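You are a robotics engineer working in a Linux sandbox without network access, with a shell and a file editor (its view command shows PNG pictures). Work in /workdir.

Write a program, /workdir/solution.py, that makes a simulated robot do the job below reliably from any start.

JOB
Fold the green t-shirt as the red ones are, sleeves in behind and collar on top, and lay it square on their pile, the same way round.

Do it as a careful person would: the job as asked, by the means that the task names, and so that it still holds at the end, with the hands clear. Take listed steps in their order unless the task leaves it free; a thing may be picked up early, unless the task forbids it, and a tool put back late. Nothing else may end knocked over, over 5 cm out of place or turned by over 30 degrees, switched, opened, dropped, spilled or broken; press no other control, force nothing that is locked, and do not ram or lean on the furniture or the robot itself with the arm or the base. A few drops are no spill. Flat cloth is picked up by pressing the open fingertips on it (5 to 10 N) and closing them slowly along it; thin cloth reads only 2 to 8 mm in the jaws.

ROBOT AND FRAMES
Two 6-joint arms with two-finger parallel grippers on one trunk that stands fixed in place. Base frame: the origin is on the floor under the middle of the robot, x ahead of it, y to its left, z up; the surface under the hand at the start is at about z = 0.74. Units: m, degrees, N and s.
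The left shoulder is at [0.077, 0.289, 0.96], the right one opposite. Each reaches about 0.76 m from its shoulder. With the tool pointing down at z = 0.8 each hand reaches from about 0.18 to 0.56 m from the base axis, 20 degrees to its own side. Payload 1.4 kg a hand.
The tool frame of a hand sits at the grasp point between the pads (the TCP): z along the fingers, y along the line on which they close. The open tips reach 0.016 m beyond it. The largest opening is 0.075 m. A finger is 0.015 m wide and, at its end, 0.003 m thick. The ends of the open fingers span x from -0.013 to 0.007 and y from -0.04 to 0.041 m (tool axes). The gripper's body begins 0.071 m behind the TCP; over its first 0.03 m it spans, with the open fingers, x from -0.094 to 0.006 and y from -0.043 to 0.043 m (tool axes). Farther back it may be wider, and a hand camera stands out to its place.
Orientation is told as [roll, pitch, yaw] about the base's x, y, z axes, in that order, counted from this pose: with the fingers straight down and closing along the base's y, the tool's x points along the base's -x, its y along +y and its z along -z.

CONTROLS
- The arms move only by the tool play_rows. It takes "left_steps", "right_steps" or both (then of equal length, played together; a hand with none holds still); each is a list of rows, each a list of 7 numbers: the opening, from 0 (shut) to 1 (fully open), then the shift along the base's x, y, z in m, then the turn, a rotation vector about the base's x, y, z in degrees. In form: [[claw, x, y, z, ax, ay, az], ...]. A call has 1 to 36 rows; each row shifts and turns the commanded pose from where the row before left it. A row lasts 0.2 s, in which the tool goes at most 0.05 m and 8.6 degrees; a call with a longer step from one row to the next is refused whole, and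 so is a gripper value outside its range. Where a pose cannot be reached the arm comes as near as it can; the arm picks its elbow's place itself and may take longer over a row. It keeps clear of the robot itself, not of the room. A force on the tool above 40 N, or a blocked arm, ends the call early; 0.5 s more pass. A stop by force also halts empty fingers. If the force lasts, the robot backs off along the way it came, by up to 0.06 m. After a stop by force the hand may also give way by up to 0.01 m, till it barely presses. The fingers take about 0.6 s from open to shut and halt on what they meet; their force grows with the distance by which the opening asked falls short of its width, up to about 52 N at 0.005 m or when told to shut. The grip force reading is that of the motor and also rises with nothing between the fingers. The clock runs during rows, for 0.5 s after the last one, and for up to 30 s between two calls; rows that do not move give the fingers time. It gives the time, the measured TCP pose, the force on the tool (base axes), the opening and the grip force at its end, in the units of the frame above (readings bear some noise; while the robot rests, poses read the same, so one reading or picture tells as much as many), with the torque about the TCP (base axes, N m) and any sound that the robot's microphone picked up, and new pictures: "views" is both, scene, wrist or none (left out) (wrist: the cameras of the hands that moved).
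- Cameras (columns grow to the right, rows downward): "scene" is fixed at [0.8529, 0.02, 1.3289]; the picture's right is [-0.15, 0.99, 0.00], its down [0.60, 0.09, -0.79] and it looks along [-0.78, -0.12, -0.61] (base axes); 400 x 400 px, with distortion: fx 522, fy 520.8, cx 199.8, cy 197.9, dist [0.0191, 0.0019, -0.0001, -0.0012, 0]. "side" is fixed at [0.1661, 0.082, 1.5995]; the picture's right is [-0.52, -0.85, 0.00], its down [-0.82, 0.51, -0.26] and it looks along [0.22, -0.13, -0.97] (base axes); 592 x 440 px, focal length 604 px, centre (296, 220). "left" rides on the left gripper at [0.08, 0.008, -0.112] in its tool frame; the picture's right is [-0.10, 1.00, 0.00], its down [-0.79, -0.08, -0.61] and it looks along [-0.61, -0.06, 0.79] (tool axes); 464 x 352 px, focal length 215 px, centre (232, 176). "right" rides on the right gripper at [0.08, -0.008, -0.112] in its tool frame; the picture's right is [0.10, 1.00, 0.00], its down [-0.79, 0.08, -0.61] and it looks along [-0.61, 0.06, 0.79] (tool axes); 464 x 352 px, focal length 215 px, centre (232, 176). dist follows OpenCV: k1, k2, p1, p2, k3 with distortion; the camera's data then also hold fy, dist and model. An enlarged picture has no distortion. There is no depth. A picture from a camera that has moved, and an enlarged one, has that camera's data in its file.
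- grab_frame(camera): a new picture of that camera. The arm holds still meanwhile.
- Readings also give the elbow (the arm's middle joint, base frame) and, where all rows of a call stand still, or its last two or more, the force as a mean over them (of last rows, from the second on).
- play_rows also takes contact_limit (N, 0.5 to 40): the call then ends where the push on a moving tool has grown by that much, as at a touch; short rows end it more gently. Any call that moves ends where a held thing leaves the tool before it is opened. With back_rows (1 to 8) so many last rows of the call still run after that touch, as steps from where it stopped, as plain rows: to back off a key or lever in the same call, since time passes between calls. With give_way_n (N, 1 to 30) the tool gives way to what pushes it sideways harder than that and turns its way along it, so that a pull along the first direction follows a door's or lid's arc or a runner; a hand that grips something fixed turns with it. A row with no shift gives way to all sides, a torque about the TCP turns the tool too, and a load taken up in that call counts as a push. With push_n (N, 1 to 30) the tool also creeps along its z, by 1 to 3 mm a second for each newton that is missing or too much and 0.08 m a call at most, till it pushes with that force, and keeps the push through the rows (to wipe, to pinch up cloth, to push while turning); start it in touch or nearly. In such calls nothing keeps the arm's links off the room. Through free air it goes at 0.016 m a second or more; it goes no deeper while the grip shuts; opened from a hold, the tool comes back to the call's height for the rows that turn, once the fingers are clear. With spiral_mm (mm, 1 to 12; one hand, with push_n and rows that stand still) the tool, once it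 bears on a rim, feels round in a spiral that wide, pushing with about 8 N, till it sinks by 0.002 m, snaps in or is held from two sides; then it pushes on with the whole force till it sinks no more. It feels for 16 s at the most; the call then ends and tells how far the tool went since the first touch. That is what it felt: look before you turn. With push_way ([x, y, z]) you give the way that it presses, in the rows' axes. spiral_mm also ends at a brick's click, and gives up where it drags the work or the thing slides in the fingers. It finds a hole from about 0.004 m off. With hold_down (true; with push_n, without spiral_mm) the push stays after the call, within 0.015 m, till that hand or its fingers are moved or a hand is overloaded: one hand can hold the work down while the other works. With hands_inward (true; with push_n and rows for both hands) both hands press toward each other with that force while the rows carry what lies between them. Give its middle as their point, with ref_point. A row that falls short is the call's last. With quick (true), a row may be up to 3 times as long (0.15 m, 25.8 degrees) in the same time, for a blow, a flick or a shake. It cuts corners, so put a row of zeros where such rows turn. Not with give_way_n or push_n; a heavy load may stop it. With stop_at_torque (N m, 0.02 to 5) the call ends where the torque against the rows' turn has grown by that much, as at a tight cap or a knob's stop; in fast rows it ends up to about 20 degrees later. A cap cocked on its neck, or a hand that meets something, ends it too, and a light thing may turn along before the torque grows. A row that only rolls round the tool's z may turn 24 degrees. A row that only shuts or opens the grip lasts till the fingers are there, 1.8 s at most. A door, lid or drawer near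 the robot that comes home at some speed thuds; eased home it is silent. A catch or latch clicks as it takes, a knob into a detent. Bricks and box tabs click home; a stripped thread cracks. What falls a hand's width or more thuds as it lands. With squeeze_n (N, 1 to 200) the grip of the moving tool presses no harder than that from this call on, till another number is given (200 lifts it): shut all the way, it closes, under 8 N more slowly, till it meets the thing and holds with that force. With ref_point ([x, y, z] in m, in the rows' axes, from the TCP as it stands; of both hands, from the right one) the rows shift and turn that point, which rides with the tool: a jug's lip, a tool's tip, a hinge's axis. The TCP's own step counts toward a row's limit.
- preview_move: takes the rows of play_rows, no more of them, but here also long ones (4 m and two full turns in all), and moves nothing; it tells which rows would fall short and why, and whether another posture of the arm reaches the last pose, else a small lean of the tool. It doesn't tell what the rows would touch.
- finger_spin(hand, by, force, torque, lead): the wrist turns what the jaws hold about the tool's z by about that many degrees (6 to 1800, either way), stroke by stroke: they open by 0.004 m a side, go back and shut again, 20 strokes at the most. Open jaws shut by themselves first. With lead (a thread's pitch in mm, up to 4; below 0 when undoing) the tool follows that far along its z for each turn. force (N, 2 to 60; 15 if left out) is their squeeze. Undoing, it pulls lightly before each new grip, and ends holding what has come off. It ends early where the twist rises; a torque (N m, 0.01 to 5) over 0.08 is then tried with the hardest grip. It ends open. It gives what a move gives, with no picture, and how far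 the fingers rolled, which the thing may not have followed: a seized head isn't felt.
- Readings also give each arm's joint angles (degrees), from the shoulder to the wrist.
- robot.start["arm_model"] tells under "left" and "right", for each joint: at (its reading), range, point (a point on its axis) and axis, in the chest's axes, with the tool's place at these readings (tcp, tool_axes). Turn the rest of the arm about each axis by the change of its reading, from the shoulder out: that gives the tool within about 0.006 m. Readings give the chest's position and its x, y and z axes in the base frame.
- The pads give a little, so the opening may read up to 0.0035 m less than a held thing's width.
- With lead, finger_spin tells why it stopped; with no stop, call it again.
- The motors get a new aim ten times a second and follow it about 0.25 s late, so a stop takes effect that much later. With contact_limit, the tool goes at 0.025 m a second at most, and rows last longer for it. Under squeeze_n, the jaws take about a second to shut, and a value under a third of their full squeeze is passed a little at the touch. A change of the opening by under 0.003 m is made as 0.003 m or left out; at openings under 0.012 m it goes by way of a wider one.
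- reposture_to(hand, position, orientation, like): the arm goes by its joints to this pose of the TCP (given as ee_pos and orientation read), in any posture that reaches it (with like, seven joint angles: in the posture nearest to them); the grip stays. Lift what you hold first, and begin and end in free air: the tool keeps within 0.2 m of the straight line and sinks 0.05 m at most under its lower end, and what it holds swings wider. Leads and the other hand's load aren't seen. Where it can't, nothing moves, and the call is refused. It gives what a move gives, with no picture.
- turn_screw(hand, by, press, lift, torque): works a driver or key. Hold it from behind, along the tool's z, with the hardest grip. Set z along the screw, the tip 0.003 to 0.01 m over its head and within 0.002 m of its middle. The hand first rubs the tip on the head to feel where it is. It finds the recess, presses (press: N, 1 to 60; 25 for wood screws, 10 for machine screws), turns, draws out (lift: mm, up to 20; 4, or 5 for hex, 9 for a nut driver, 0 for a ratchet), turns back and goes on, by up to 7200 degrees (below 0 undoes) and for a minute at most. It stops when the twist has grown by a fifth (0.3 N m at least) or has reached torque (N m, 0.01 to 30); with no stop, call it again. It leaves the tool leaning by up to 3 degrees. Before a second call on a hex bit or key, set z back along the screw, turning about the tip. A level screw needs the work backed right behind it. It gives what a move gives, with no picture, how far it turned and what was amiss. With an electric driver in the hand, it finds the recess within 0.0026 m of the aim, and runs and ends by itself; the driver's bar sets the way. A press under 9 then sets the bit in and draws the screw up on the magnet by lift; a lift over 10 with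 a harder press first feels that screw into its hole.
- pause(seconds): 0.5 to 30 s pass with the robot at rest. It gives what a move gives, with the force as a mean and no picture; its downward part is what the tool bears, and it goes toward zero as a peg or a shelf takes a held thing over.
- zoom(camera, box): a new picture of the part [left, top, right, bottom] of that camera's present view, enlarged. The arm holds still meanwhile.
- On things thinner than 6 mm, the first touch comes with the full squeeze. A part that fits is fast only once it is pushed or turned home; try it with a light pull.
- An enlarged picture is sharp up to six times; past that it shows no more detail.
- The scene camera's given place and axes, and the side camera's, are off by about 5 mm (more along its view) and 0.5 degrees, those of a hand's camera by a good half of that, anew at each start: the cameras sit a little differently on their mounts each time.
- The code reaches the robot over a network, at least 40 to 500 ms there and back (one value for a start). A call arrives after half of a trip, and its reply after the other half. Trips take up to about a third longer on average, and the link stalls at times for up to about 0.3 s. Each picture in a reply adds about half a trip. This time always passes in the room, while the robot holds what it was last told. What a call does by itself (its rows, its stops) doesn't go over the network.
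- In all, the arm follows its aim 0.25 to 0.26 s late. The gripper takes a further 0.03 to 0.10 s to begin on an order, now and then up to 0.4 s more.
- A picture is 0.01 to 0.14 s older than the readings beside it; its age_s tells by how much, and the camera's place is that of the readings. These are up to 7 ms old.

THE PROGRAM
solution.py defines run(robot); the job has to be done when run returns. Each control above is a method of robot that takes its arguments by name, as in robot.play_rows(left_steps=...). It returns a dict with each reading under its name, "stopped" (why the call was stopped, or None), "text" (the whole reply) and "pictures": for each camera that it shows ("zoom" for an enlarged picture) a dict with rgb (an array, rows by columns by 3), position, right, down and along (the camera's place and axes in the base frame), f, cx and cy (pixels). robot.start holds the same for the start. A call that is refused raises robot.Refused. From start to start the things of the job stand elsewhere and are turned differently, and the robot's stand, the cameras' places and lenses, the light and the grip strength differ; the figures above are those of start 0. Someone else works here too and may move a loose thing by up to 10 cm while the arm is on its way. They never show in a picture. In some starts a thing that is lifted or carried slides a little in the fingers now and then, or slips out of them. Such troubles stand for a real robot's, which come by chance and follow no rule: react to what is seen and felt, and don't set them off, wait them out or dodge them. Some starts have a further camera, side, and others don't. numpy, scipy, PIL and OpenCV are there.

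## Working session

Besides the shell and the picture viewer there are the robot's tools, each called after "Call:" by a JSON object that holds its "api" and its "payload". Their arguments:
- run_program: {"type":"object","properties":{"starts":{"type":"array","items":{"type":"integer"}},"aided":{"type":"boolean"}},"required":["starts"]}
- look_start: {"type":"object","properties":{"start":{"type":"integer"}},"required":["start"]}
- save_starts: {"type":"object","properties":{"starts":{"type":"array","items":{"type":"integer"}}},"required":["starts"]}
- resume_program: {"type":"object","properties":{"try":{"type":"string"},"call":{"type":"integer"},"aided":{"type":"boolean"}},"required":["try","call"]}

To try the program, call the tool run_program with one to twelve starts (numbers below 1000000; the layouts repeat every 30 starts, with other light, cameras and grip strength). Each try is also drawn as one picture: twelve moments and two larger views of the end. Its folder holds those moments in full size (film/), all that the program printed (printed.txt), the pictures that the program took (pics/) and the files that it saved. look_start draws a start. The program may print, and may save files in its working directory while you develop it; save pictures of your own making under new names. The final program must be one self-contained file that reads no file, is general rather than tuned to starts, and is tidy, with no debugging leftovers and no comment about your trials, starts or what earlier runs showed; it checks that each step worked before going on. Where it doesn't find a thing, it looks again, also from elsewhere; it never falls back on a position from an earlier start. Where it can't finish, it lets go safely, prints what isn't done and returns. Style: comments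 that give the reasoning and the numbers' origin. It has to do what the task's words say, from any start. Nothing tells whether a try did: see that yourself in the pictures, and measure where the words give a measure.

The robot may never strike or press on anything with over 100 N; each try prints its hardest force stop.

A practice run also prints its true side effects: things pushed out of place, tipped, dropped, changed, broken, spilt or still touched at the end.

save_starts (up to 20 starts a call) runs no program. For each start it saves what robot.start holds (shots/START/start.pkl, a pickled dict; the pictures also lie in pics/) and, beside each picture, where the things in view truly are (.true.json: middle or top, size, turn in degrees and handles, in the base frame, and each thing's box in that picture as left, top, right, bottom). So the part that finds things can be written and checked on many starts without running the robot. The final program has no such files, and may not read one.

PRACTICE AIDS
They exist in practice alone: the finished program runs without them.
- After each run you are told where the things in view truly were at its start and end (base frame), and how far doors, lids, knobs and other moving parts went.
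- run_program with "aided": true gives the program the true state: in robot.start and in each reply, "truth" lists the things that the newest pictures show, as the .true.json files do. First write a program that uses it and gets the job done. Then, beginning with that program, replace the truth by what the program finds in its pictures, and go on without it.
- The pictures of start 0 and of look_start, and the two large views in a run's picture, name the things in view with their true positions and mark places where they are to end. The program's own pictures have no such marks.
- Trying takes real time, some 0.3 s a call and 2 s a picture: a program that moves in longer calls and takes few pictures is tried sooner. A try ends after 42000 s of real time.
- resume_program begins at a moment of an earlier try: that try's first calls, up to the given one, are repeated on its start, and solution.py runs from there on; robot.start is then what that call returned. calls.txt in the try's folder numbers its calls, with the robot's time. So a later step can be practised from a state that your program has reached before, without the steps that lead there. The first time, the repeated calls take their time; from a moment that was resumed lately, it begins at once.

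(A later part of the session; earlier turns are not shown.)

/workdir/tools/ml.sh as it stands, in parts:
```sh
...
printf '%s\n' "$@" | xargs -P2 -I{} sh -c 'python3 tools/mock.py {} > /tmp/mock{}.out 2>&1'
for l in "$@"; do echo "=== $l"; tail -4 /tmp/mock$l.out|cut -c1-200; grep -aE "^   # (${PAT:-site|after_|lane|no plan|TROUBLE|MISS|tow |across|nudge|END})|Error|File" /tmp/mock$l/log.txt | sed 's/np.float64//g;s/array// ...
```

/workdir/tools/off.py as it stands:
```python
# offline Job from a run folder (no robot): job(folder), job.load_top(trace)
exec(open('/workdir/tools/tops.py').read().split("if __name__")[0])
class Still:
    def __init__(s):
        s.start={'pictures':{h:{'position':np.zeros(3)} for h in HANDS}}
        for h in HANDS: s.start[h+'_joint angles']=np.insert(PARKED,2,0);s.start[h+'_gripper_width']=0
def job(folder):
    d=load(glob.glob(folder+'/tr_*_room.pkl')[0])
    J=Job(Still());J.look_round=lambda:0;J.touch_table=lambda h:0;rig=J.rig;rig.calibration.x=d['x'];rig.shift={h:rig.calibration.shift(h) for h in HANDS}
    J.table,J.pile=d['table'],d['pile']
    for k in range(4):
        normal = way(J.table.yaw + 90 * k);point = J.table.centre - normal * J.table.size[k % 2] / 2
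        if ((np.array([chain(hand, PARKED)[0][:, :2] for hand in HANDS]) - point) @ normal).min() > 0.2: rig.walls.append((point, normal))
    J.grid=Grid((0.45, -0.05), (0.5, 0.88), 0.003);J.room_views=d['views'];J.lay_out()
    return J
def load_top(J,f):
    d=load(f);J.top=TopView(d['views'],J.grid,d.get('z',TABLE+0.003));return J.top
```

View /workdir/v/a.png

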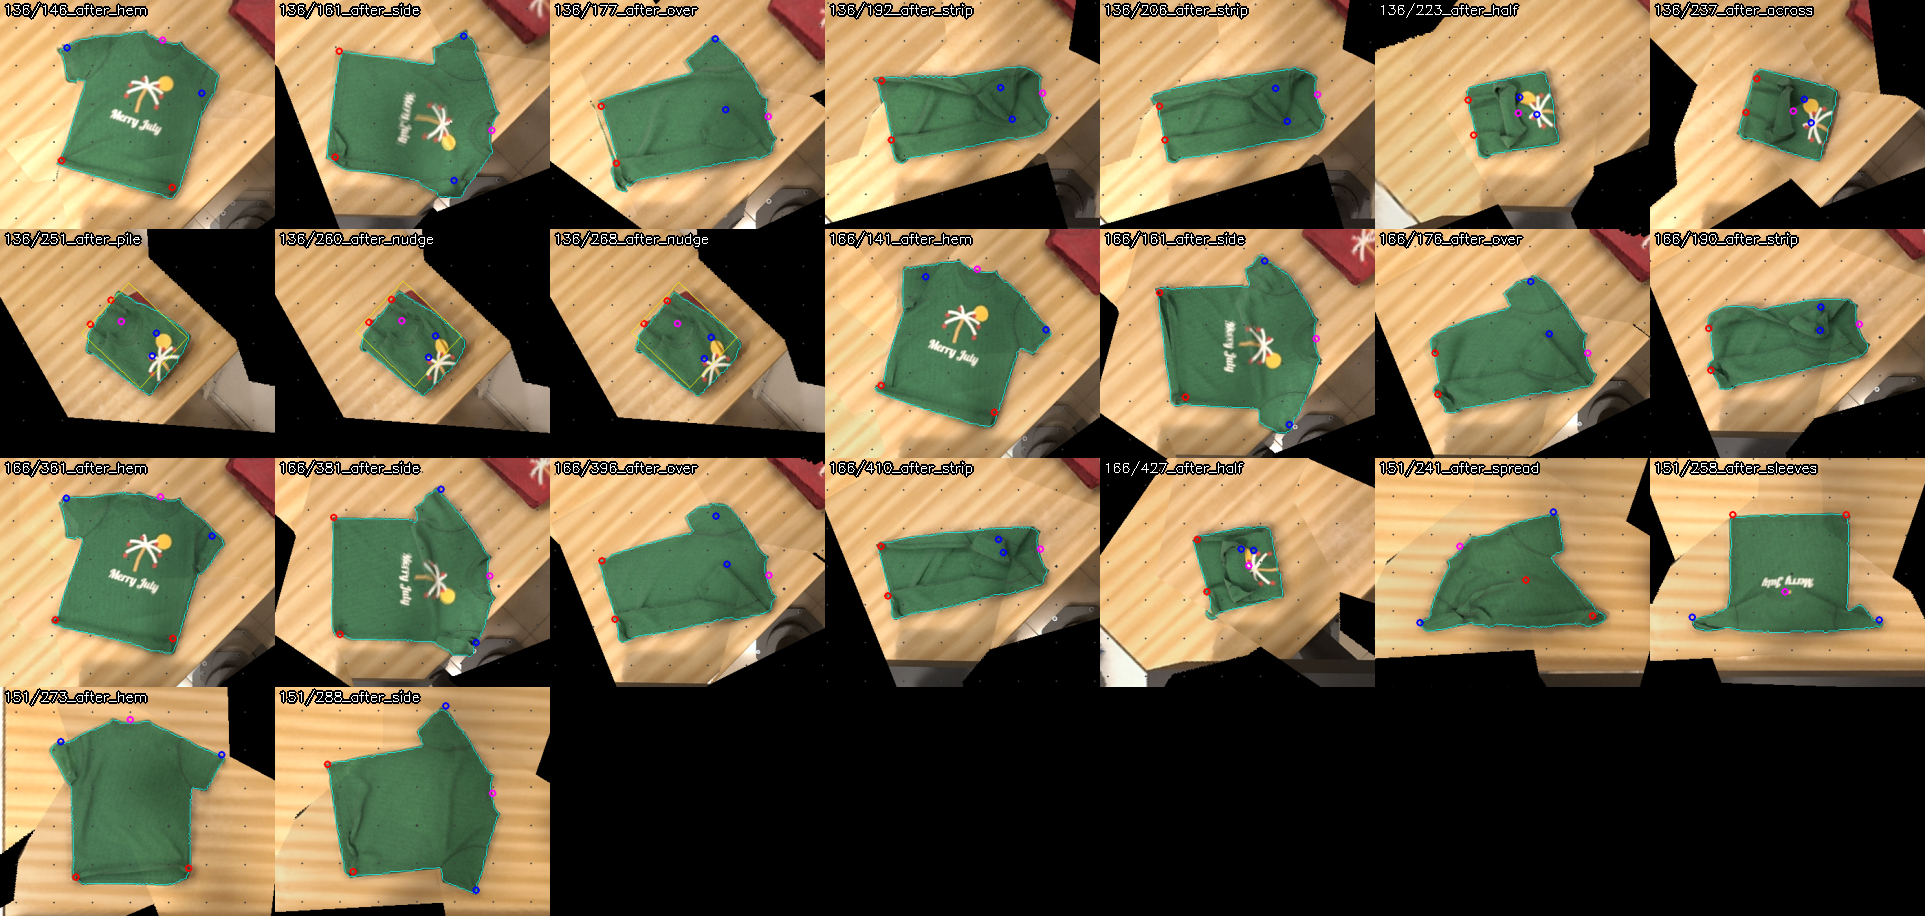

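```bash
cd /workdir; cat tools/why.py | head -50; for d in runs/02[4678]_start*; do grep -aE "# (nudge|lies)" $d/log.txt | sed 's/np.float64//g;s/array//g' | awk -v n=${d#runs/} '/nudge/{print n, prev; print "      ", $0; f=1; next} {if(f) print "      ->", substr($0,1,75); f=0; prev=substr($0,1,75)}'; done
```

```text
# offline: why a plan fails.  J=job(folder); explain(J) patches J.plan/J.pinch
exec(open('/workdir/tools/off.py').read())
class Stop(Exception): pass
def stop(spots): raise Stop(spots)
def explain(J,quiet=False):
    J.misses=0;J.rig.block=J.pile,PILE_TOP;J.pinch=stop;plan=J.plan
    def why(grips,stations):
        r=plan(grips,stations)
        if r or quiet: return r
        out='   fail '
        ok={}
        for h,g in grips.items():
            sp=J.spots(h,g);out+=f'{h} {g.xy} depth {J.table.depth(g.xy):.3f} spots {len(sp)} '
            if sp:
                rt=J.route(sp[0],stations[h]);out+=''.join('X' if q is None else '.' for q in rt)+' '
                ok[h]=[(s,[s.above(HOVER),s.above(0),*J.route(s,stations[h])]) for s in sp[:14] if all(q is not None for q in J.route(s,stations[h]))]
        if len(ok)==2 and all(ok.values()):
            gs=[([gap({'left':a,'right':b}) for a,b in zip(ra,rb)],sa.yaw,sb.yaw,sa.tilt,sb.tilt) for (sa,ra),(sb,rb) in itertools.product(ok['left'],ok['right'])]
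            best=max(gs,key=lambda g:min(g[0]));out+=f'gaps {np.array(best[0])} {np.array(best[1:]).round()}'
        print(out)
    J.plan=why;return J
def tryit(f,*a):
    try: return f(*a)
    except Stop as e: return {h:(round(s.yaw),float(s.tilt),s.xy) for h,s in e.args[0].items()}
024_start90    # lies [-0.011  0.012] 5.9 [0.212 0.184] askew 0.029 out 0.008 fill 1.03
          # nudge [ 0.094 -0.072] [ 0.004 -0.025] expect [ 0.    -0.002] 0.1
      ->    # lies [-0.007  0.006] 2.5 [0.212 0.191] askew 0.02 out 0.006 fill 1.02 
024_start90    # lies [-0.007  0.006] 2.5 [0.212 0.191] askew 0.02 out 0.006 fill 1.02 
          # nudge [ 0.094 -0.075] [ 0.004 -0.012] expect [ 0.    -0.003] 0.2
      ->    # lies [ 0.004 -0.001] 2.1 [0.21  0.192] askew 0.018 out 0.007 fill 1.02
024_start97    # lies [-0.001  0.015] 4.9 [0.216 0.183] askew 0.028 out 0.012 fill 1.02
          # nudge [ 0.096 -0.072] [-0.    -0.016] expect [0.004 0.007] 0.4
      ->    # lies [0.004 0.011] 1.8 [0.213 0.184] askew 0.017 out 0.009 fill 1.02 c
026_start122    # lies [ 0.012 -0.02 ] -6.4 [0.209 0.182] askew 0.033 out 0.004 fill 1.0
          # nudge [-0.093  0.071] [-0.02  -0.004] expect [-0.002 -0.016] -1.3
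      ->    # lies [-0.    -0.016] -1.4 [0.215 0.183] askew 0.019 out 0.003 fill 1.0
026_start124    # lies [ 0.009 -0.018] -9.4 [0.21  0.189] askew 0.033 out 0.004 fill 1.0
          # nudge [-0.093  0.075] [-0.025 -0.012] expect [-0.004 -0.017] -1.3
      ->    # lies [-0.006 -0.014] -1.6 [0.218 0.189] askew 0.018 out 0.004 fill 1.0
026_start125    # lies [ 0.01  -0.012] -5.0 [0.221 0.186] askew 0.02 out 0.005 fill 1.0 
          # nudge [-0.099  0.073] [-0.016 -0.004] expect [-0.001 -0.009] -0.9
      ->    # lies [ 0.003 -0.009] -2.4 [0.226 0.188] askew 0.011 out 0.002 fill 1.0
026_start129    # lies [-0.001 -0.009] -6.3 [0.212 0.19 ] askew 0.024 out 0.004 fill 1.0
          # nudge [0.094 0.075] [-0.004  0.02 ] expect [0.003 0.001] 0.0
      ->    # lies [0.011 0.005] -0.3 [0.214 0.19 ] askew 0.015 out 0.005 fill 1.01 
026_start132    # lies [-0.    -0.011] -8.3 [0.205 0.187] askew 0.031 out 0.014 fill 1.0
          # nudge [0.09  0.073] [-0.004  0.025] expect [0.005 0.002] -0.8
      ->    # lies [ 0.009 -0.002] -5.7 [0.203 0.196] askew 0.029 out 0.006 fill 1.0
026_start132    # lies [ 0.009 -0.002] -5.7 [0.203 0.196] askew 0.029 out 0.006 fill 1.0
          # nudge [-0.089  0.078] [-0.016 -0.008] expect [ 0.001 -0.002] -0.3
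      ->    # lies [ 0.003 -0.003] -3.2 [0.207 0.197] askew 0.018 out 0.004 fill 1.0
026_start141    # lies [ 0.    -0.002] 3.9 [0.211 0.191] askew 0.02 out 0.006 fill 1.02 
          # nudge [0.094 0.075] [ 0.008 -0.004] expect [ 0.004 -0.001] 0.9
      ->    # lies [0.01 0.  ] -2.6 [0.212 0.191] askew 0.018 out 0.007 fill 1.01 ch
026_start149    # lies [ 0.002 -0.018] -5.1 [0.211 0.185] askew 0.026 out 0.003 fill 1.0
          # nudge [0.093 0.072] [-0.004  0.016] expect [ 0.004 -0.01 ] 0.2
      ->    # lies [ 0.002 -0.015] -2.5 [0.21  0.184] askew 0.019 out 0.005 fill 1.0
027_start152    # lies [ 0.006 -0.019] -7.6 [0.213 0.188] askew 0.032 out 0.004 fill 1.0
          # nudge [-0.095  0.074] [-0.02  -0.008] expect [-0.006 -0.017] -1.5
      ->    # lies [-0.004 -0.016] -1.8 [0.219 0.188] askew 0.018 out 0.005 fill 1.0
027_start60    # lies [-0.006  0.006] 6.7 [0.204 0.197] askew 0.035 out 0.004 fill 1.0 
          # nudge [ 0.09  -0.079] [-0.    -0.025] expect [ 0.002 -0.008] 0.4
      ->    # lies [-0.005 -0.   ] 2.0 [0.201 0.199] askew 0.026 out 0.002 fill 1.01
028_start136    # lies [-0.014  0.009] 9.5 [0.229 0.188] askew 0.036 out 0.004 fill 0.99
          # nudge [-0.102 -0.074] [-0.016 -0.004] expect [-0.021  0.01 ] 4.5
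      ->    # lies [-0.025  0.01 ] 5.1 [0.229 0.185] askew 0.038 out 0.005 fill 1.0 
```

```bash
cd /workdir; ls; wc -l src/*.py; cat src/f_job.py
```

```text
data
exp
old
pics
runs
shots
solution.py
src
start0
tools
v
   165 src/a_arm.py
   246 src/b_cal.py
   236 src/c_rig.py
   175 src/d_see.py
    97 src/d_shirt.py
   307 src/e_work.py
   744 src/f_job.py
  1970 total


# ---------------------------------------------------------------- the job

NEAREST = 0.27      # closer to the robot than this, a hand at the table would meet its platform
INSET = 0.021       # a corner is pinched this far inside its tip, where it is wider than the jaws
EDGE_OPENING = 0.55     # 41 mm: one finger lands beside the edge and pushes all its layers into the jaws
FOLD_LINE = 0.088   # the side folds lie this far from the middle
STRIP_WIDTH = 0.189 # between the two side folds, with the cloth that their rounded edges take up
ALONE = 0.022       # one hand alone folds a cone and not a line, and has to go this much farther
SLEEVE_ROOT = np.array([0.362, 0.155])      # just inside the shoulder's edge, in line with the side seam
FOLDED = np.array([0.229, 0.189])           # a folded red shirt, from its fold to its collar's tips and across
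SIGNS = ((1, "+"), (-1, "-"))
FOLDED_AFTER = ("half", "across", "pile", "nudge")      # the steps after which the shirt is folded up
UNFOLDED = "isn't folded and on the pile"
CHEST = np.array([-0.042, -0.012])          # where its print shows, from its middle
SEAT = np.array([0.004, -0.003])            # where its middle shows on the pile, whose Box lacks the collars' fine tips
HITCH = np.array([0.012, 0.02])             # the folded shirt is drawn this far inside a corner of its fold
# Arcs for folding: the way gone and the height, as shares of the whole way. A side comes
# down early and is drawn flat; the collar's end stays up, or it would drag the rest along.
FLAP_ARC = [(0.07, 0.2), (0.2, 0.34), (0.38, 0.4), (0.58, 0.32), (0.76, 0.16), (0.9, 0.04), (1, 0)]
HALF_ARC = [((1 - math.cos(a)) / 2, 0.225 * math.sin(a)) for a in np.radians([30, 60, 90, 120, 150, 180])]


class Lay:
    """A way to lay the shirt down, as measured in top views: u runs from the held edge along the cloth, v to the left.
    The cloth hangs `drop` from hands that are `span` apart, the right one `lead` ahead, and comes to lie
    within the outline `cloth`. `needs` is what the next steps must get at: one of the hands, at one of the places,
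    so far from its shoulder. `firm` says how bad it is if cloth hangs over the table's edge."""

    def __init__(self, drop, span, cloth, needs, lead=0, firm=0.3):
        self.drop, self.span, self.cloth, self.needs, self.lead, self.firm = drop, span, cloth, needs, lead, firm

    def site(self, table, pile):
        """The best place and turn for this lay, and how far its needs fall short there. Each bound costs the square
        of what it is passed by; where all can be kept, the lay is straight ahead and close to the robot."""
        x, y, yaw = (g.ravel() for g in np.meshgrid(np.arange(NEAREST, 0.4, 0.005), np.arange(-0.35, 0.35, 0.01), np.arange(-50, 51, 2)))
        along = np.c_[np.cos(np.radians(yaw)), np.sin(np.radians(yaw))]
        centre = np.c_[x + self.span / 2 * np.abs(along[:, 1]), y]

        def place(u, v):
            return centre + u * along + v * turned(along, 90)

        def over(length):
            return length.clip(0)**2

        def stretch(hand, point, most):
            return over(norm(point - SHOULDER[hand][:2]) - most) + over(NEAREST - point[:, 0])

        cloth = np.array([place(*p) for p in np.linspace(self.cloth, np.roll(self.cloth, 1, 0), 3, endpoint=False).reshape(-1, 2)])
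        to_pile = -pile.depth(cloth).max(0)
        # When both pinch next, the left hand has to keep 17 cm beside the right arm, and both well inside the table's edge.
        pinches = np.array([place(*places[0]) for _, places, _ in self.needs[:2]])
        left, right = pinches - SHOULDER["right"][:2]
        faults = over(0.17 - (left * turned(unit(right), 90)).sum(1)) + over(0.035 - table.depth(pinches).min(0))
        faults += over(0.03 - to_pile) + self.firm / 10 * over(-table.depth(cloth).min(0))
        faults += sum(np.min([stretch(hand, place(*p), most) for hand in hands for p in places], 0) for hands, places, most in self.needs)
        run = sum(stretch(hand, place(self.drop, side * self.span / 2), 0.75) for hand, side in SIDE.items())
        k = (faults + 0.1 * run + 0.02 * over(0.105 - to_pile) + 1e-5 * (x + 3 * y**2 + (yaw / 30)**2)).argmin()
        return Box(centre[k], float(yaw[k]), (0, 0)), math.sqrt(faults[k])


# A hand pinches up to 0.66 m from its shoulder and lets go up to 0.75 m from it; 4 cm are kept to spare. Where
# the fingers must close one way, the place given is that of the wrist, 12 cm behind the tilted tips.
LAYS = {"spread": Lay(0.33, 0.48, [(-0.025, 0.26), (0.29, 0.1), (0.25, -0.26), (-0.025, -0.26)],
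                      [(["left"], [(0.27, 0.08)], 0.62), (["right"], [(0.23, -0.18)], 0.62)]),
        "hem": Lay(0.42, 0.27, [(-0.03, 0.15), (0.335, 0.236), (0.43, 0), (0.335, -0.236), (-0.03, -0.15)],
                   [(["left"], [(-0.01, -0.14)], 0.62), (["right"], [(0.305, -0.21)], 0.62)]),
        "side": Lay(0.42, 0.33, [(0, 0.26), (0.3, 0.26), (0.44, -0.16), (0.17, -0.26), (0, -0.2)],
                    [(["left"], [(0.155, 0.195)], 0.5), (["right"], [(0.3, -0.15)], 0.62)], lead=0.06),
        "over": Lay(0.33, 0.35, [(-0.025, 0.21), (0.1, 0.26), (0.24, 0.21), (0.33, -0.14), (0.1, -0.26), (-0.025, -0.21)],
                    [(HANDS, [(0.195, 0.185)], 0.62), (HANDS, [(0.315, -0.105)], 0.62),
                     (["left"], [(0.01, -0.09), (0.16, -0.09)], 0.55), (["right"], [(0.01, -0.32), (0.16, -0.32)], 0.55),
                     (["left"], [(0.01, 0.11)], 0.71), (["right"], [(0.01, 0.11)], 0.71)], firm=10)}


class Lane(Box):
    """The hands' way for a Lay whose held edge is to end at `centre`, with the cloth toward `yaw` from it."""

    def __init__(self, centre, yaw, lay):
        super().__init__(centre, yaw, (0, 0))
        self.lay, self.runs = lay, dict.fromkeys(HANDS, lay.drop + 0.06)

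    def line(self, gone, width):
        """The point midway between the hands, and how far their line is turned because one has a shorter run."""
        left, right = (min(self.runs[hand], (self.lay.drop + 0.06) * (1 - gone)) for hand in HANDS)
        return self.world([(left + right) / 2, 0]), math.degrees(math.atan2(right - left, width))

    def stations(self, points, span):
        """From the points up to the top, and from there down, for hands `span` apart."""
        start, across = (points["left"] + points["right"]) / 2, points["left"] - points["right"]
        lead, high = self.lay.lead, self.lay.drop + 0.035
        width = math.sqrt(max(span**2 - lead**2, 0.01))
        square = wrap(self.yaw + 90 - heading(across))
        peak, fan = self.line(0, width)
        up, down = {}, {}
        for hand, side in SIDE.items():
            def station(centre, fan, z, share, width, slope):
                (along, rise), turn = way(slope), (square + fan) * share
                ahead = -side * lead / 2 * share * at(-along * way(self.yaw), rise)
                return at(centre + side * width / 2 * way(heading(across) + turn), TABLE + z) + ahead, turn, UPRIGHT
            up[hand] = [(at(points[hand], TABLE + 0.06), 0, UPRIGHT),
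                        station(start + 0.25 * (peak - start), fan, 0.17, 0.4, min(norm(across), width), 90),
                        station(start + 0.65 * (peak - start), fan, 0.1 + 0.55 * high, 0.85, width - 0.03, 90),
                        station(peak, fan, high, 1, width + 0.015, 90)]
            down[hand] = [station(*self.line(gone, width), 0.009 + (high - 0.009) * left, 1, width + more, slope)
                          for gone, left, more, slope in ((0.05, 0.88, 0.012, 90), (0.25, 0.66, 0.012, 75), (0.5, 0.42, 0.012, 55),
                                                          (0.75, 0.2, 0.008, 35), (0.9, 0.06, 0.003, 15), (1, 0, -0.002, 0))]
        return up, down

    def shorten(self, rig, points, span):
        """Takes as much off each hand's run as its arm is too short for, with a centimetre to spare."""
        while min(self.runs.values()) > 0.2:
            short = {hand for wide in (span, span + 0.06) for hand, up in self.stations(points, wide)[0].items()
                     if rig.reach(hand, up[-1][0] + at(0.01 * way(self.yaw), 0), self.yaw) is None}
            if not short:
                break
            self.runs = {hand: min(run - 0.01 * (hand in short), self.runs[OTHER[hand]] + 0.11) for hand, run in self.runs.items()}


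class Flap:
    """A Grip on an edge that is to be folded over to `end`. On the way the hand turns by `turn`
    and its tips swing back by `lean`; with `stroke` it draws the cloth flat as it leaves."""

    def __init__(self, grip, end, turn=0, lean=0, stroke=False):
        self.grip, self.end, self.turn, self.lean, self.stroke = grip, end, turn, lean, stroke


def mirrored(edge, xy, along, slack, height):
    """Where a point beyond the far fold belongs once that is made; `edge` is the near fold. It is
    drawn taut `along` the fold, and left short by `slack` so as not to drag the shirt."""
    u, v = edge.local(xy)
    return at(edge.world([u + along, 2 * STRIP_WIDTH - v + slack]), TABLE + height)


def axle_for(hitch):
    """Cloth drawn by one point follows as a trailer does: there is a point beyond its
    middle that only ever moves toward the hitch. For a flat load their distances from
    the middle multiply to the square of the load's mean radius, here 78 mm."""
    middle = np.array([0.012, 0])      # the sleeves lie toward the collar
    return middle - unit(hitch - middle) * 0.078**2 / norm(hitch - middle)


def trailed(box, hitch, pull):
    """Where a Box comes to lie when its hitch is drawn straight on by `pull`."""
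    rod = hitch - axle_for(hitch)
    off = math.radians(wrap(box.yaw + heading(rod) - heading(pull)))
    yaw = box.yaw + math.degrees(2 * math.atan(math.tan(off / 2) * math.exp(-norm(pull) / norm(rod))) - off)
    return Box(box.world(hitch) + pull - turned(hitch, yaw), yaw, box.size)


class Job(Bench):
    def __init__(self, robot):
        super().__init__(robot)
        self.history = []       # the steps done so far
        self.undone = UNFOLDED  # what is still wrong with the shirt, or None

    def lay_out(self):
        """Chooses the ground for each lay."""
        self.look_round()
        self.sites = {}
        for name, lay in LAYS.items():
            self.sites[name], short = lay.site(self.table, self.pile)
            trace("site", name, self.sites[name].centre, self.sites[name].yaw, round(short, 3))
            if short > 0.06:
                raise Trouble("too little of the table is within both arms' reach")
        self.touch_table(HANDS)
        self.bare_pile = self.pile      # as it was last seen without the green shirt
        self.history.append("start")

    def corner_grip(self, tip, yaw=None, stray=90, opening=OPENING):
        """A grip just inside a corner. After a miss the jaws go wider and close another way."""
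        inward, _ = self.top.inward(tip)
        yaw = (heading(inward) if yaw is None else yaw) + (0, 45, -45, 90)[self.misses % 4]
        xy = tip + (INSET + 0.003 * min(self.misses, 2)) * inward
        return Grip(xy, yaw, stray, self.ground(xy), min(0.65, opening + 0.1 * self.misses))

    def ground(self, xy):
        return PILE_TOP if self.pile.depth(xy) > -0.02 else TABLE

    def lay(self, spots, points, span, lane):
        """Lifts the held cloth, draws it taut and lays it toward the robot, so that the table drags it flat."""
        rig = self.rig
        up, down = lane.stations(points, span)
        self.carry(spots, up, 0.3)
        for _ in range(6):
            told, got = (norm(rig.tip("left", q["left"]) - rig.tip("right", q["right"]))
                         for q in (rig.aim, {hand: rig.posture(hand) for hand in HANDS}))
            trace("stretch", round(told, 3), round(got, 3), [float(rig.width(h)) for h in HANDS])
            span += 0.03
            wider = {hand: way[-1:] for hand, way in lane.stations(points, span)[0].items()}
            if told - got > 0.02 or not all(rig.holds(hand) and self.route(spots[hand], wider[hand])[0] is not None for hand in HANDS):
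                break
            self.carry(spots, wider, 0.15)
        taut = lane.stations(points, got)[1]
        if all(q is not None for hand in HANDS for q in self.route(spots[hand], taut[hand])):
            down = taut
        self.carry(spots, down, 0.24)
        self.let_go(spots, down, -0.012 * way(lane.yaw))

    def lanes(self, name, points, span):
        """The Lane at the site of a lay, and one a little farther out."""
        site = self.sites[name]
        for more in (0, 0.025):
            lane = Lane(site.world([more, 0]), site.yaw, LAYS[name])
            lane.shorten(self.rig, points, span)
            trace("lane", lane.centre, lane.yaw, {h: round(r, 2) for h, r in lane.runs.items()})
            yield lane

    def pinch_and_lay(self, name, grips, span):
        points = {hand: grip.xy for hand, grip in grips.items()}
        for lane in self.lanes(name, points, span):
            up, down = lane.stations(points, span)
            spots = self.plan(grips, {hand: up[hand] + down[hand] for hand in HANDS})
            if spots:
                self.pinch(spots)
                self.lay(spots, points, span, lane)
                return True
        trace("no plan", points)
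        return False

    def tips(self, lie):
        """Places to hang the shirt from, best first. A sleeve is best of all."""
        top, last = self.top, self.last()
        reach = norm(top.rim - top.grid.xy[top.shirt].mean(0))
        tips = top.rim[[k for k in np.argsort(-reach) if reach[k] >= np.roll(reach, 8 - k)[:17].max()]]
        if last in FOLDED_AFTER and top.printed.any():
            # By its fold, where the print is, the shirt would stay folded.
            tips = tips[np.argsort(-norm(tips - top.grid.xy[top.printed].mean(0)))]
        elif last != "start":
            # The near tips were held last and would give the same lay again; the far ones hung lowest.
            tips = tips[np.argsort(-self.site().local(tips)[:, 0])]
        # Of the sleeves, the one on the right as seen from the front leads to the shirt's lying face up.
        sleeves = [lie.sleeve_tip(side) for side, sign in (SIGNS[::-1] if lie.print_shows() > 0.001 else SIGNS)
                   if lie.merit > 0.5 and lie.shows("sleeve" + sign, "shoulder" + sign) > 0.5]
        if last == "strip":
            sleeves = [top.rim.mean(0) + 0.1 * way(self.site().yaw - 90)]     # they lie on top, halfway to the collar
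        tips = [tip for tip in sleeves if tip is not None] + list(tips)
        # Every second time that this hasn't led on to folding, the next tip has its turn.
        vain = list(itertools.takewhile("over".__ne__, reversed(self.history))).count("spread")
< truncated lines 262-519 >
                    self.pile = Box(bare.world(shift), bare.yaw, bare.size)
        trace("pile", vars(self.pile), views=views, outline=self.pile.corners(), z=PILE_FACE)
        self.rig.block = self.pile, PILE_TOP
        return views

    def tow_path(self, bundle, hitch, straight):
        """Places and turns of the hitch that bring the folded shirt square onto the pile, the last part
        `straight`; a figure for how hard that way is on the cloth and the arm; and its sharpest pull to the side."""
        # Over a long way cloth gives in its plane, and swings into line as a trailer of half the length would.
        rod, line = 0.088, heading(hitch - axle_for(hitch))
        # The hand trails its aim and the cloth stretches, so that the aim lies a little beyond the pile's place and turn.
        goal = Box(self.pile.world(SEAT - 0.01), self.pile.yaw - 0.5, FOLDED)
        axle, first, last = hitch - rod * way(line), way(bundle.yaw + line), way(goal.yaw + line)
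        end = goal.world(axle)
        a, b, t = bundle.world(axle), end - straight * last, np.linspace(0, 1, 80)[:, None]
        curves = []
        for ahead, behind in itertools.product((0.03, 0.06, 0.1, 0.15, 0.2, 0.3, 0.4), repeat=2):
            p, q = a + ahead * first, b - behind * last
            track = (1 - t)**3 * a + 3 * t * (1 - t) * ((1 - t) * p + t * q) + t**3 * b
            facing = unit((1 - t)**2 * (p - a) + 2 * t * (1 - t) * (q - p) + t * t * (b - q))
            steer = math.degrees(math.atan(rod * (norm(np.diff(facing, axis=0)) / norm(np.diff(track, axis=0))).max()))
            places = np.vstack([track + rod * facing, end + rod * last])
            # A gentle curve is best, unless it leads more than 0.68 m from the shoulder, where the hand lies flat.
            curves.append((steer + 400 * max(0, norm(places - SHOULDER["right"][:2]).max() - 0.68), steer, places, facing))
        effort, steer, places, facing = min(curves, key=lambda curve: curve[0])
        # The arm ends at 0.76 m, and has to cut across what lies beyond.
        out = places - SHOULDER["right"][:2]
        places = places - unit(out) * (norm(out) - 0.75).clip(0)[:, None]
        turns = [wrap(heading(v) - heading(first)) for v in (*facing, last)]
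        gone = np.r_[0, np.cumsum(norm(np.diff(places, axis=0)))]
        stops = np.linspace(0, gone[-1], max(4, math.ceil(gone[-1] / 0.03)) + 1)
        return np.array([np.interp(stops, gone, x) for x in places.T]).T, np.interp(stops, gone, turns), effort - 130 * straight, steer

    def hitch_grip(self, bundle, hitch, stray=15):
        """A grip across the fold. With one finger beyond it, both halves come into the jaws; held by
        its top alone, the shirt would shear."""
        xy = bundle.world(hitch - 0.003 * min(self.misses, 2) * unit(hitch))
        return Grip(xy, bundle.yaw + 90, max(stray, 15 + 15 * min(self.misses, 2)), self.ground(xy) + 0.003, 0.6, strict=0.2)

    def onto_pile(self, bundle):
        """Tows the folded shirt by a corner of its fold over the table and up onto the pile.
        Hung from one hand it would fall into a tent, and the other hand doesn't reach that far."""
        hitch = HITCH - bundle.size / 2
        grip = self.hitch_grip(bundle, hitch)
        paths = [self.tow_path(bundle, hitch, straight) for straight in (0.2, 0.17, 0.14, 0.11, 0.08, 0.04)]
        for places, turns, effort, steer in sorted(paths, key=lambda path: path[2]):
            trace("tow", [round(path[2]) for path in paths], round(effort), round(steer), norm(places - SHOULDER["right"][:2]).max().round(2))
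            to_go = np.r_[np.cumsum(norm(np.diff(places, axis=0))[::-1])[::-1], 0]
            # Drawn low over the pile's edge, the cloth would take the pile along; the last stretch flattens it again.
            # Far out the hand lies so flat that it has to go higher too, for its camera's sake.
            heights = np.maximum.reduce([np.interp(to_go, [0, 0.03, 0.12, 0.2, 0.3, 0.4], [0.014, 0.02, 0.06, 0.06, 0.03, -0.017]) + PILE_TOP,
                                         np.interp(-self.pile.depth(places), [0.02, 0.12], [PILE_TOP + 0.042, TABLE]) * (to_go > 0.15),
                                         np.interp(norm(places - SHOULDER["right"][:2]), [0.63, 0.72], [TABLE, TABLE + 0.07])])
            heights[0] = grip.z + 0.012
            stations = {"right": [(at(xy, z), turn, UPRIGHT) for xy, z, turn in zip(places, heights, turns)]}
            spots = steer < 70 and self.plan({"right": grip}, stations)
            if spots:
                break
        else:
            trace("no plan", grip.xy)
            return False
        self.pinch(spots)
        self.carry(spots, stations, 0.12)
        snap(self.rig, "tow", ("side", "right"))
        self.let_go(spots, stations, 0.015 * way(self.pile.yaw + heading(hitch)))
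        return True

    def hand_across(self, bundle):
        """Tows the folded shirt with the left hand to where the right one can take it, 0.6 m from its shoulder."""
        hitch = HITCH - bundle.size / 2
        grip, line = self.hitch_grip(bundle, hitch), bundle.yaw + heading(hitch - axle_for(hitch))
        pulls = [SHOULDER["right"][:2] + 0.6 * way(yaw) - grip.xy for yaw in range(0, 70, 5)]
        pulls = [pull for pull in pulls if abs(wrap(heading(pull) - line)) < 45 and self.pile.depth(grip.xy + pull) < -0.06]
        for pull in sorted(pulls, key=lambda pull: self.tow_path(trailed(bundle, hitch, pull), hitch, 0.08)[2]):
            turn = wrap(trailed(bundle, hitch, pull).yaw - bundle.yaw)
            stations = {"left": [(at(grip.xy + gone * pull, TABLE + z), gone * turn, UPRIGHT) for gone, z in ((0, 0.015), (0.2, 0.025), (0.8, 0.025), (1, 0.014))]}
            spots = self.plan({"left": grip}, stations)
            if spots:
                trace("across", pull, round(turn))
                self.pinch(spots)
                self.carry(spots, stations, 0.12)
                self.let_go(spots, stations, 0.015 * unit(pull))
                return True
        return False

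    def askew(self, bundle):
        """How far each corner of the folded shirt is from the pile's corner, along and across."""
        return np.abs(self.pile.local(bundle.corners()) - Box(SEAT, 0, FOLDED).corners())

    def nudge(self, bundle):
        """Draws a corner a little way, if that sets the shirt squarer on the pile. Cloth can't be pushed, so the pull
        has to lead away from its middle. At the open end the layers may part, so that is the second choice."""
        def misfit(box):
            return (self.askew(box)**4).mean()**0.25

        options = []
        for end, side in itertools.product((-1, 1), repeat=2):
            hitch = (bundle.size / 2 - HITCH) * [end, side]
            pulls = [pull for pull in area(Box((0, 0), 0, (0.09, 0.09)), 0.0041) if pull @ way(bundle.yaw + heading(hitch)) > 0.2 * norm(pull)]
            costs = [misfit(trailed(bundle, hitch, pull)) + 0.02 * norm(pull) + 0.002 * (end > 0) for pull in pulls]
            options.append((min(costs), hitch, pulls[np.argmin(costs)]))
        for (cost, hitch, pull), stray in itertools.product(sorted(options, key=lambda option: option[0]), (15, 45)):
            if cost > misfit(bundle) - 0.002 or self.pile.depth(bundle.world(hitch)) < -0.005:
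                continue
            grip, after = self.hitch_grip(bundle, hitch, stray), trailed(bundle, hitch, pull)
            # The cloth stretches by some 5 mm before it slides.
            high = max(0.016, norm(pull) * 0.8)
            stations = {"right": [(at(grip.xy + gone * (pull + 0.005 * unit(pull)), PILE_TOP + z), gone * wrap(after.yaw - bundle.yaw), UPRIGHT)
                                  for gone, z in ((0, 0.008), (0.2, high), (0.7, high), (1, 0.013))]}
            spots = self.plan({"right": grip}, stations)
            if spots:
                trace("nudge", hitch, pull, "expect", self.pile.local(after.centre), round(wrap(after.yaw - self.pile.yaw), 1))
                self.pinch(spots)
                self.carry(spots, stations, 0.06)
                self.let_go(spots, stations, 0.01 * unit(pull))
                return True
        return False

    def fault(self, bundle):
        """What keeps the shirt on the pile from being neat, or None. The task allows 25 mm
        in size and place and 15 mm of sticking out; some of that is kept for errors of sight."""
        top = self.top
        chest = bundle.local(top.grid.xy[top.printed]).mean(0)
        creases = top.creases(Box(bundle.world([-0.03, 0]), bundle.yaw, bundle.size - [0.06, 0]))     # short of the collar's own edge
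        trace("lies", self.pile.local(bundle.centre), round(wrap(bundle.yaw - self.pile.yaw), 1), bundle.size, "askew", self.askew(bundle).max().round(3),
              "out", -bundle.depth(top.rim).min().round(3), "fill", (top.area / bundle.size.prod()).round(2), "chest", chest, "creases", round(creases * 1e4, 1))
        checks = {"isn't of the pile's size": (np.abs(bundle.size - FOLDED) > 0.023).any(),
                  "isn't square on the pile": self.askew(bundle).max() > 0.023,
                  "sticks out": bundle.depth(top.rim).min() < -0.014 or top.area < 0.88 * bundle.size.prod(),
                  "has its collar out of place": (np.abs(chest - CHEST) > [0.035, 0.025]).any(),
                  "isn't smooth": creases > 0.0004}
        return next((text for text, found in checks.items() if found), None)

    def last(self):
        return self.history[-1]

    def site(self):
        """Where the last lay was made."""
        return self.sites[next((name for name in reversed(self.history) if name in LAYS), "spread")]

    def repeats(self, name):
        """How often in a row that step has been the last."""
        return len(list(itertools.takewhile(name.__eq__, reversed(self.history))))

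    def attempt(self, name, step, *things):
        """Tries a step. It is noted unless it has left the shirt as it was: if it doesn't apply or misses the cloth."""
        done = True
        try:
            done = step(*things)
        except Miss:
            done = False
            self.misses += 1
            raise
        finally:
            if done:
                self.history.append(name)
                self.misses = 0
        return done

    def survey(self):
        """Looks at the shirt where the last step has left it, and at the height of its edges there."""
        last = self.last()
        if last in ("pile", "nudge"):
            views = self.look_at_pile()
            self.top = top = TopView(views, self.grid, PILE_TOP + 0.013)
            trace("after_" + last, views=views, outline=top.outline, z=top.z, lines=[self.pile.corners()[[0, 1, 2, 3, 0]]])
            if top.area > 0.02 and self.pile.depth(top.rim.mean(0)) > 0 and len(top.unseen()) < 5:
                return top
        site = self.site()
        middle, size, z = {"start": (site.local(self.top.outline.mean(0)), (0.3, 0.3), 0.003),
                           "over": ((0.16, 0), (0.42, 0.5), 0.003),
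                           "strip": ((0.1, 0), (0.3, 0.5), 0.007),
                           "half": ((0.1, 0.1), (0.3, 0.32), 0.015),
                           "across": ((0.14, -0.05), (0.34, 0.36), 0.015),
                           "pile": ((0.2, 0), (0.5, 0.52), 0.015)}.get(last, ((0.2, 0), (0.5, 0.52), 0.003))
        return self.look(area(Box(site.world(middle), site.yaw, size)), z=TABLE + z, tag="after_" + last)

    def advance(self, patient):
        """Looks at the shirt and does the next step; returns whether the job is over.
        As long as it is `patient`, it begins again with a shirt that hasn't come out neat."""
        if not self.history:
            self.lay_out()
        last, before, top = self.last(), self.pile, self.survey()
        if not len(top.rim):
            raise Trouble("the shirt is nowhere to be seen")
        keen = self.misses < 4
        bundle = self.bundle() if last in FOLDED_AFTER else None
        if bundle and top.z > PILE_TOP:
            self.undone = self.fault(bundle)
            trace("fault", self.undone)
            amiss = self.askew(bundle).max() > 0.018
            # A pile that has come along with the shirt would only go on doing so.
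            steady = last == "pile" or norm(self.pile.centre - before.centre) < 0.012
            if amiss and keen and steady and self.repeats("nudge") < 3 and self.attempt("nudge", self.nudge, bundle):
                return False
            if not (self.undone and patient):
                return True
        elif bundle and keen:
            self.look_at_pile()
            if self.attempt("pile", self.onto_pile, bundle) or self.repeats("across") < 2 and self.attempt("across", self.hand_across, bundle):
                return False
        self.undone = UNFOLDED
        strip = self.outline_box(self.site().yaw - 90) if last == "strip" and keen else None
        if strip and self.repeats("strip") < 3 and self.attempt("strip", self.fold_hem_corner, strip):
            return False
        if strip and strip.size[0] > 0.395 and 0.16 < strip.size[1] < 0.212 and self.attempt("half", self.fold_in_half, strip):
            return False
        lie = find_lies(top)[0]
        trace("lie", round(lie.merit, 2), round(lie.yaw), round(top.area, 3))
        steps = [("strip", self.fold_far_side)] * (last in ("over", "strip"))
        steps += [("over", self.turn_over)]
        # A step that has been repeated without laying the shirt out gives way to the next.
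        lays = [("side", self.lay_by_side)] * (self.repeats("side") < 3 + int(lie.merit > 0.8))
        lays += [("hem", self.lay_by_hem)] * (self.repeats("hem") < 2)
        sleeves = [("sleeves", self.lay_by_sleeves)] * (last == "spread")
        steps += sleeves + lays if lie.print_shows() > 0.001 else lays + sleeves
        if not (keen and lie.merit > 0.35 and top.area > 0.05 and any(self.attempt(name, step, lie) for name, step in steps)):
            self.attempt("spread", self.spread, self.tips(lie))
        return False


def run(robot):
    """Folding takes eight steps if all goes well. Up to the 30th a poor result is
    begun again, which leaves 15 to bring the last attempt onto the pile."""
    job, troubles = Job(robot), []
    for step in range(45):
        if overdue(job): break  # DEV
        try:
            if job.advance(patient=step < 30):
                break
            troubles = []
        except Miss as miss:
            trace("MISS", miss)
            troubles = [miss]
            if job.misses == 9:
                break
        except (Trouble, robot.Refused) as trouble:
            trace("TROUBLE", trouble)
            troubles.append(trouble)
            job.stand_back()
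            if len(troubles) == 4:
                break
    trace("END", job.undone)
    if job.undone:
        job.stand_back()
        print(f"Not done: the green shirt {job.undone}.", *(f"In the end, {trouble}." for trouble in troubles[-1:]))
```

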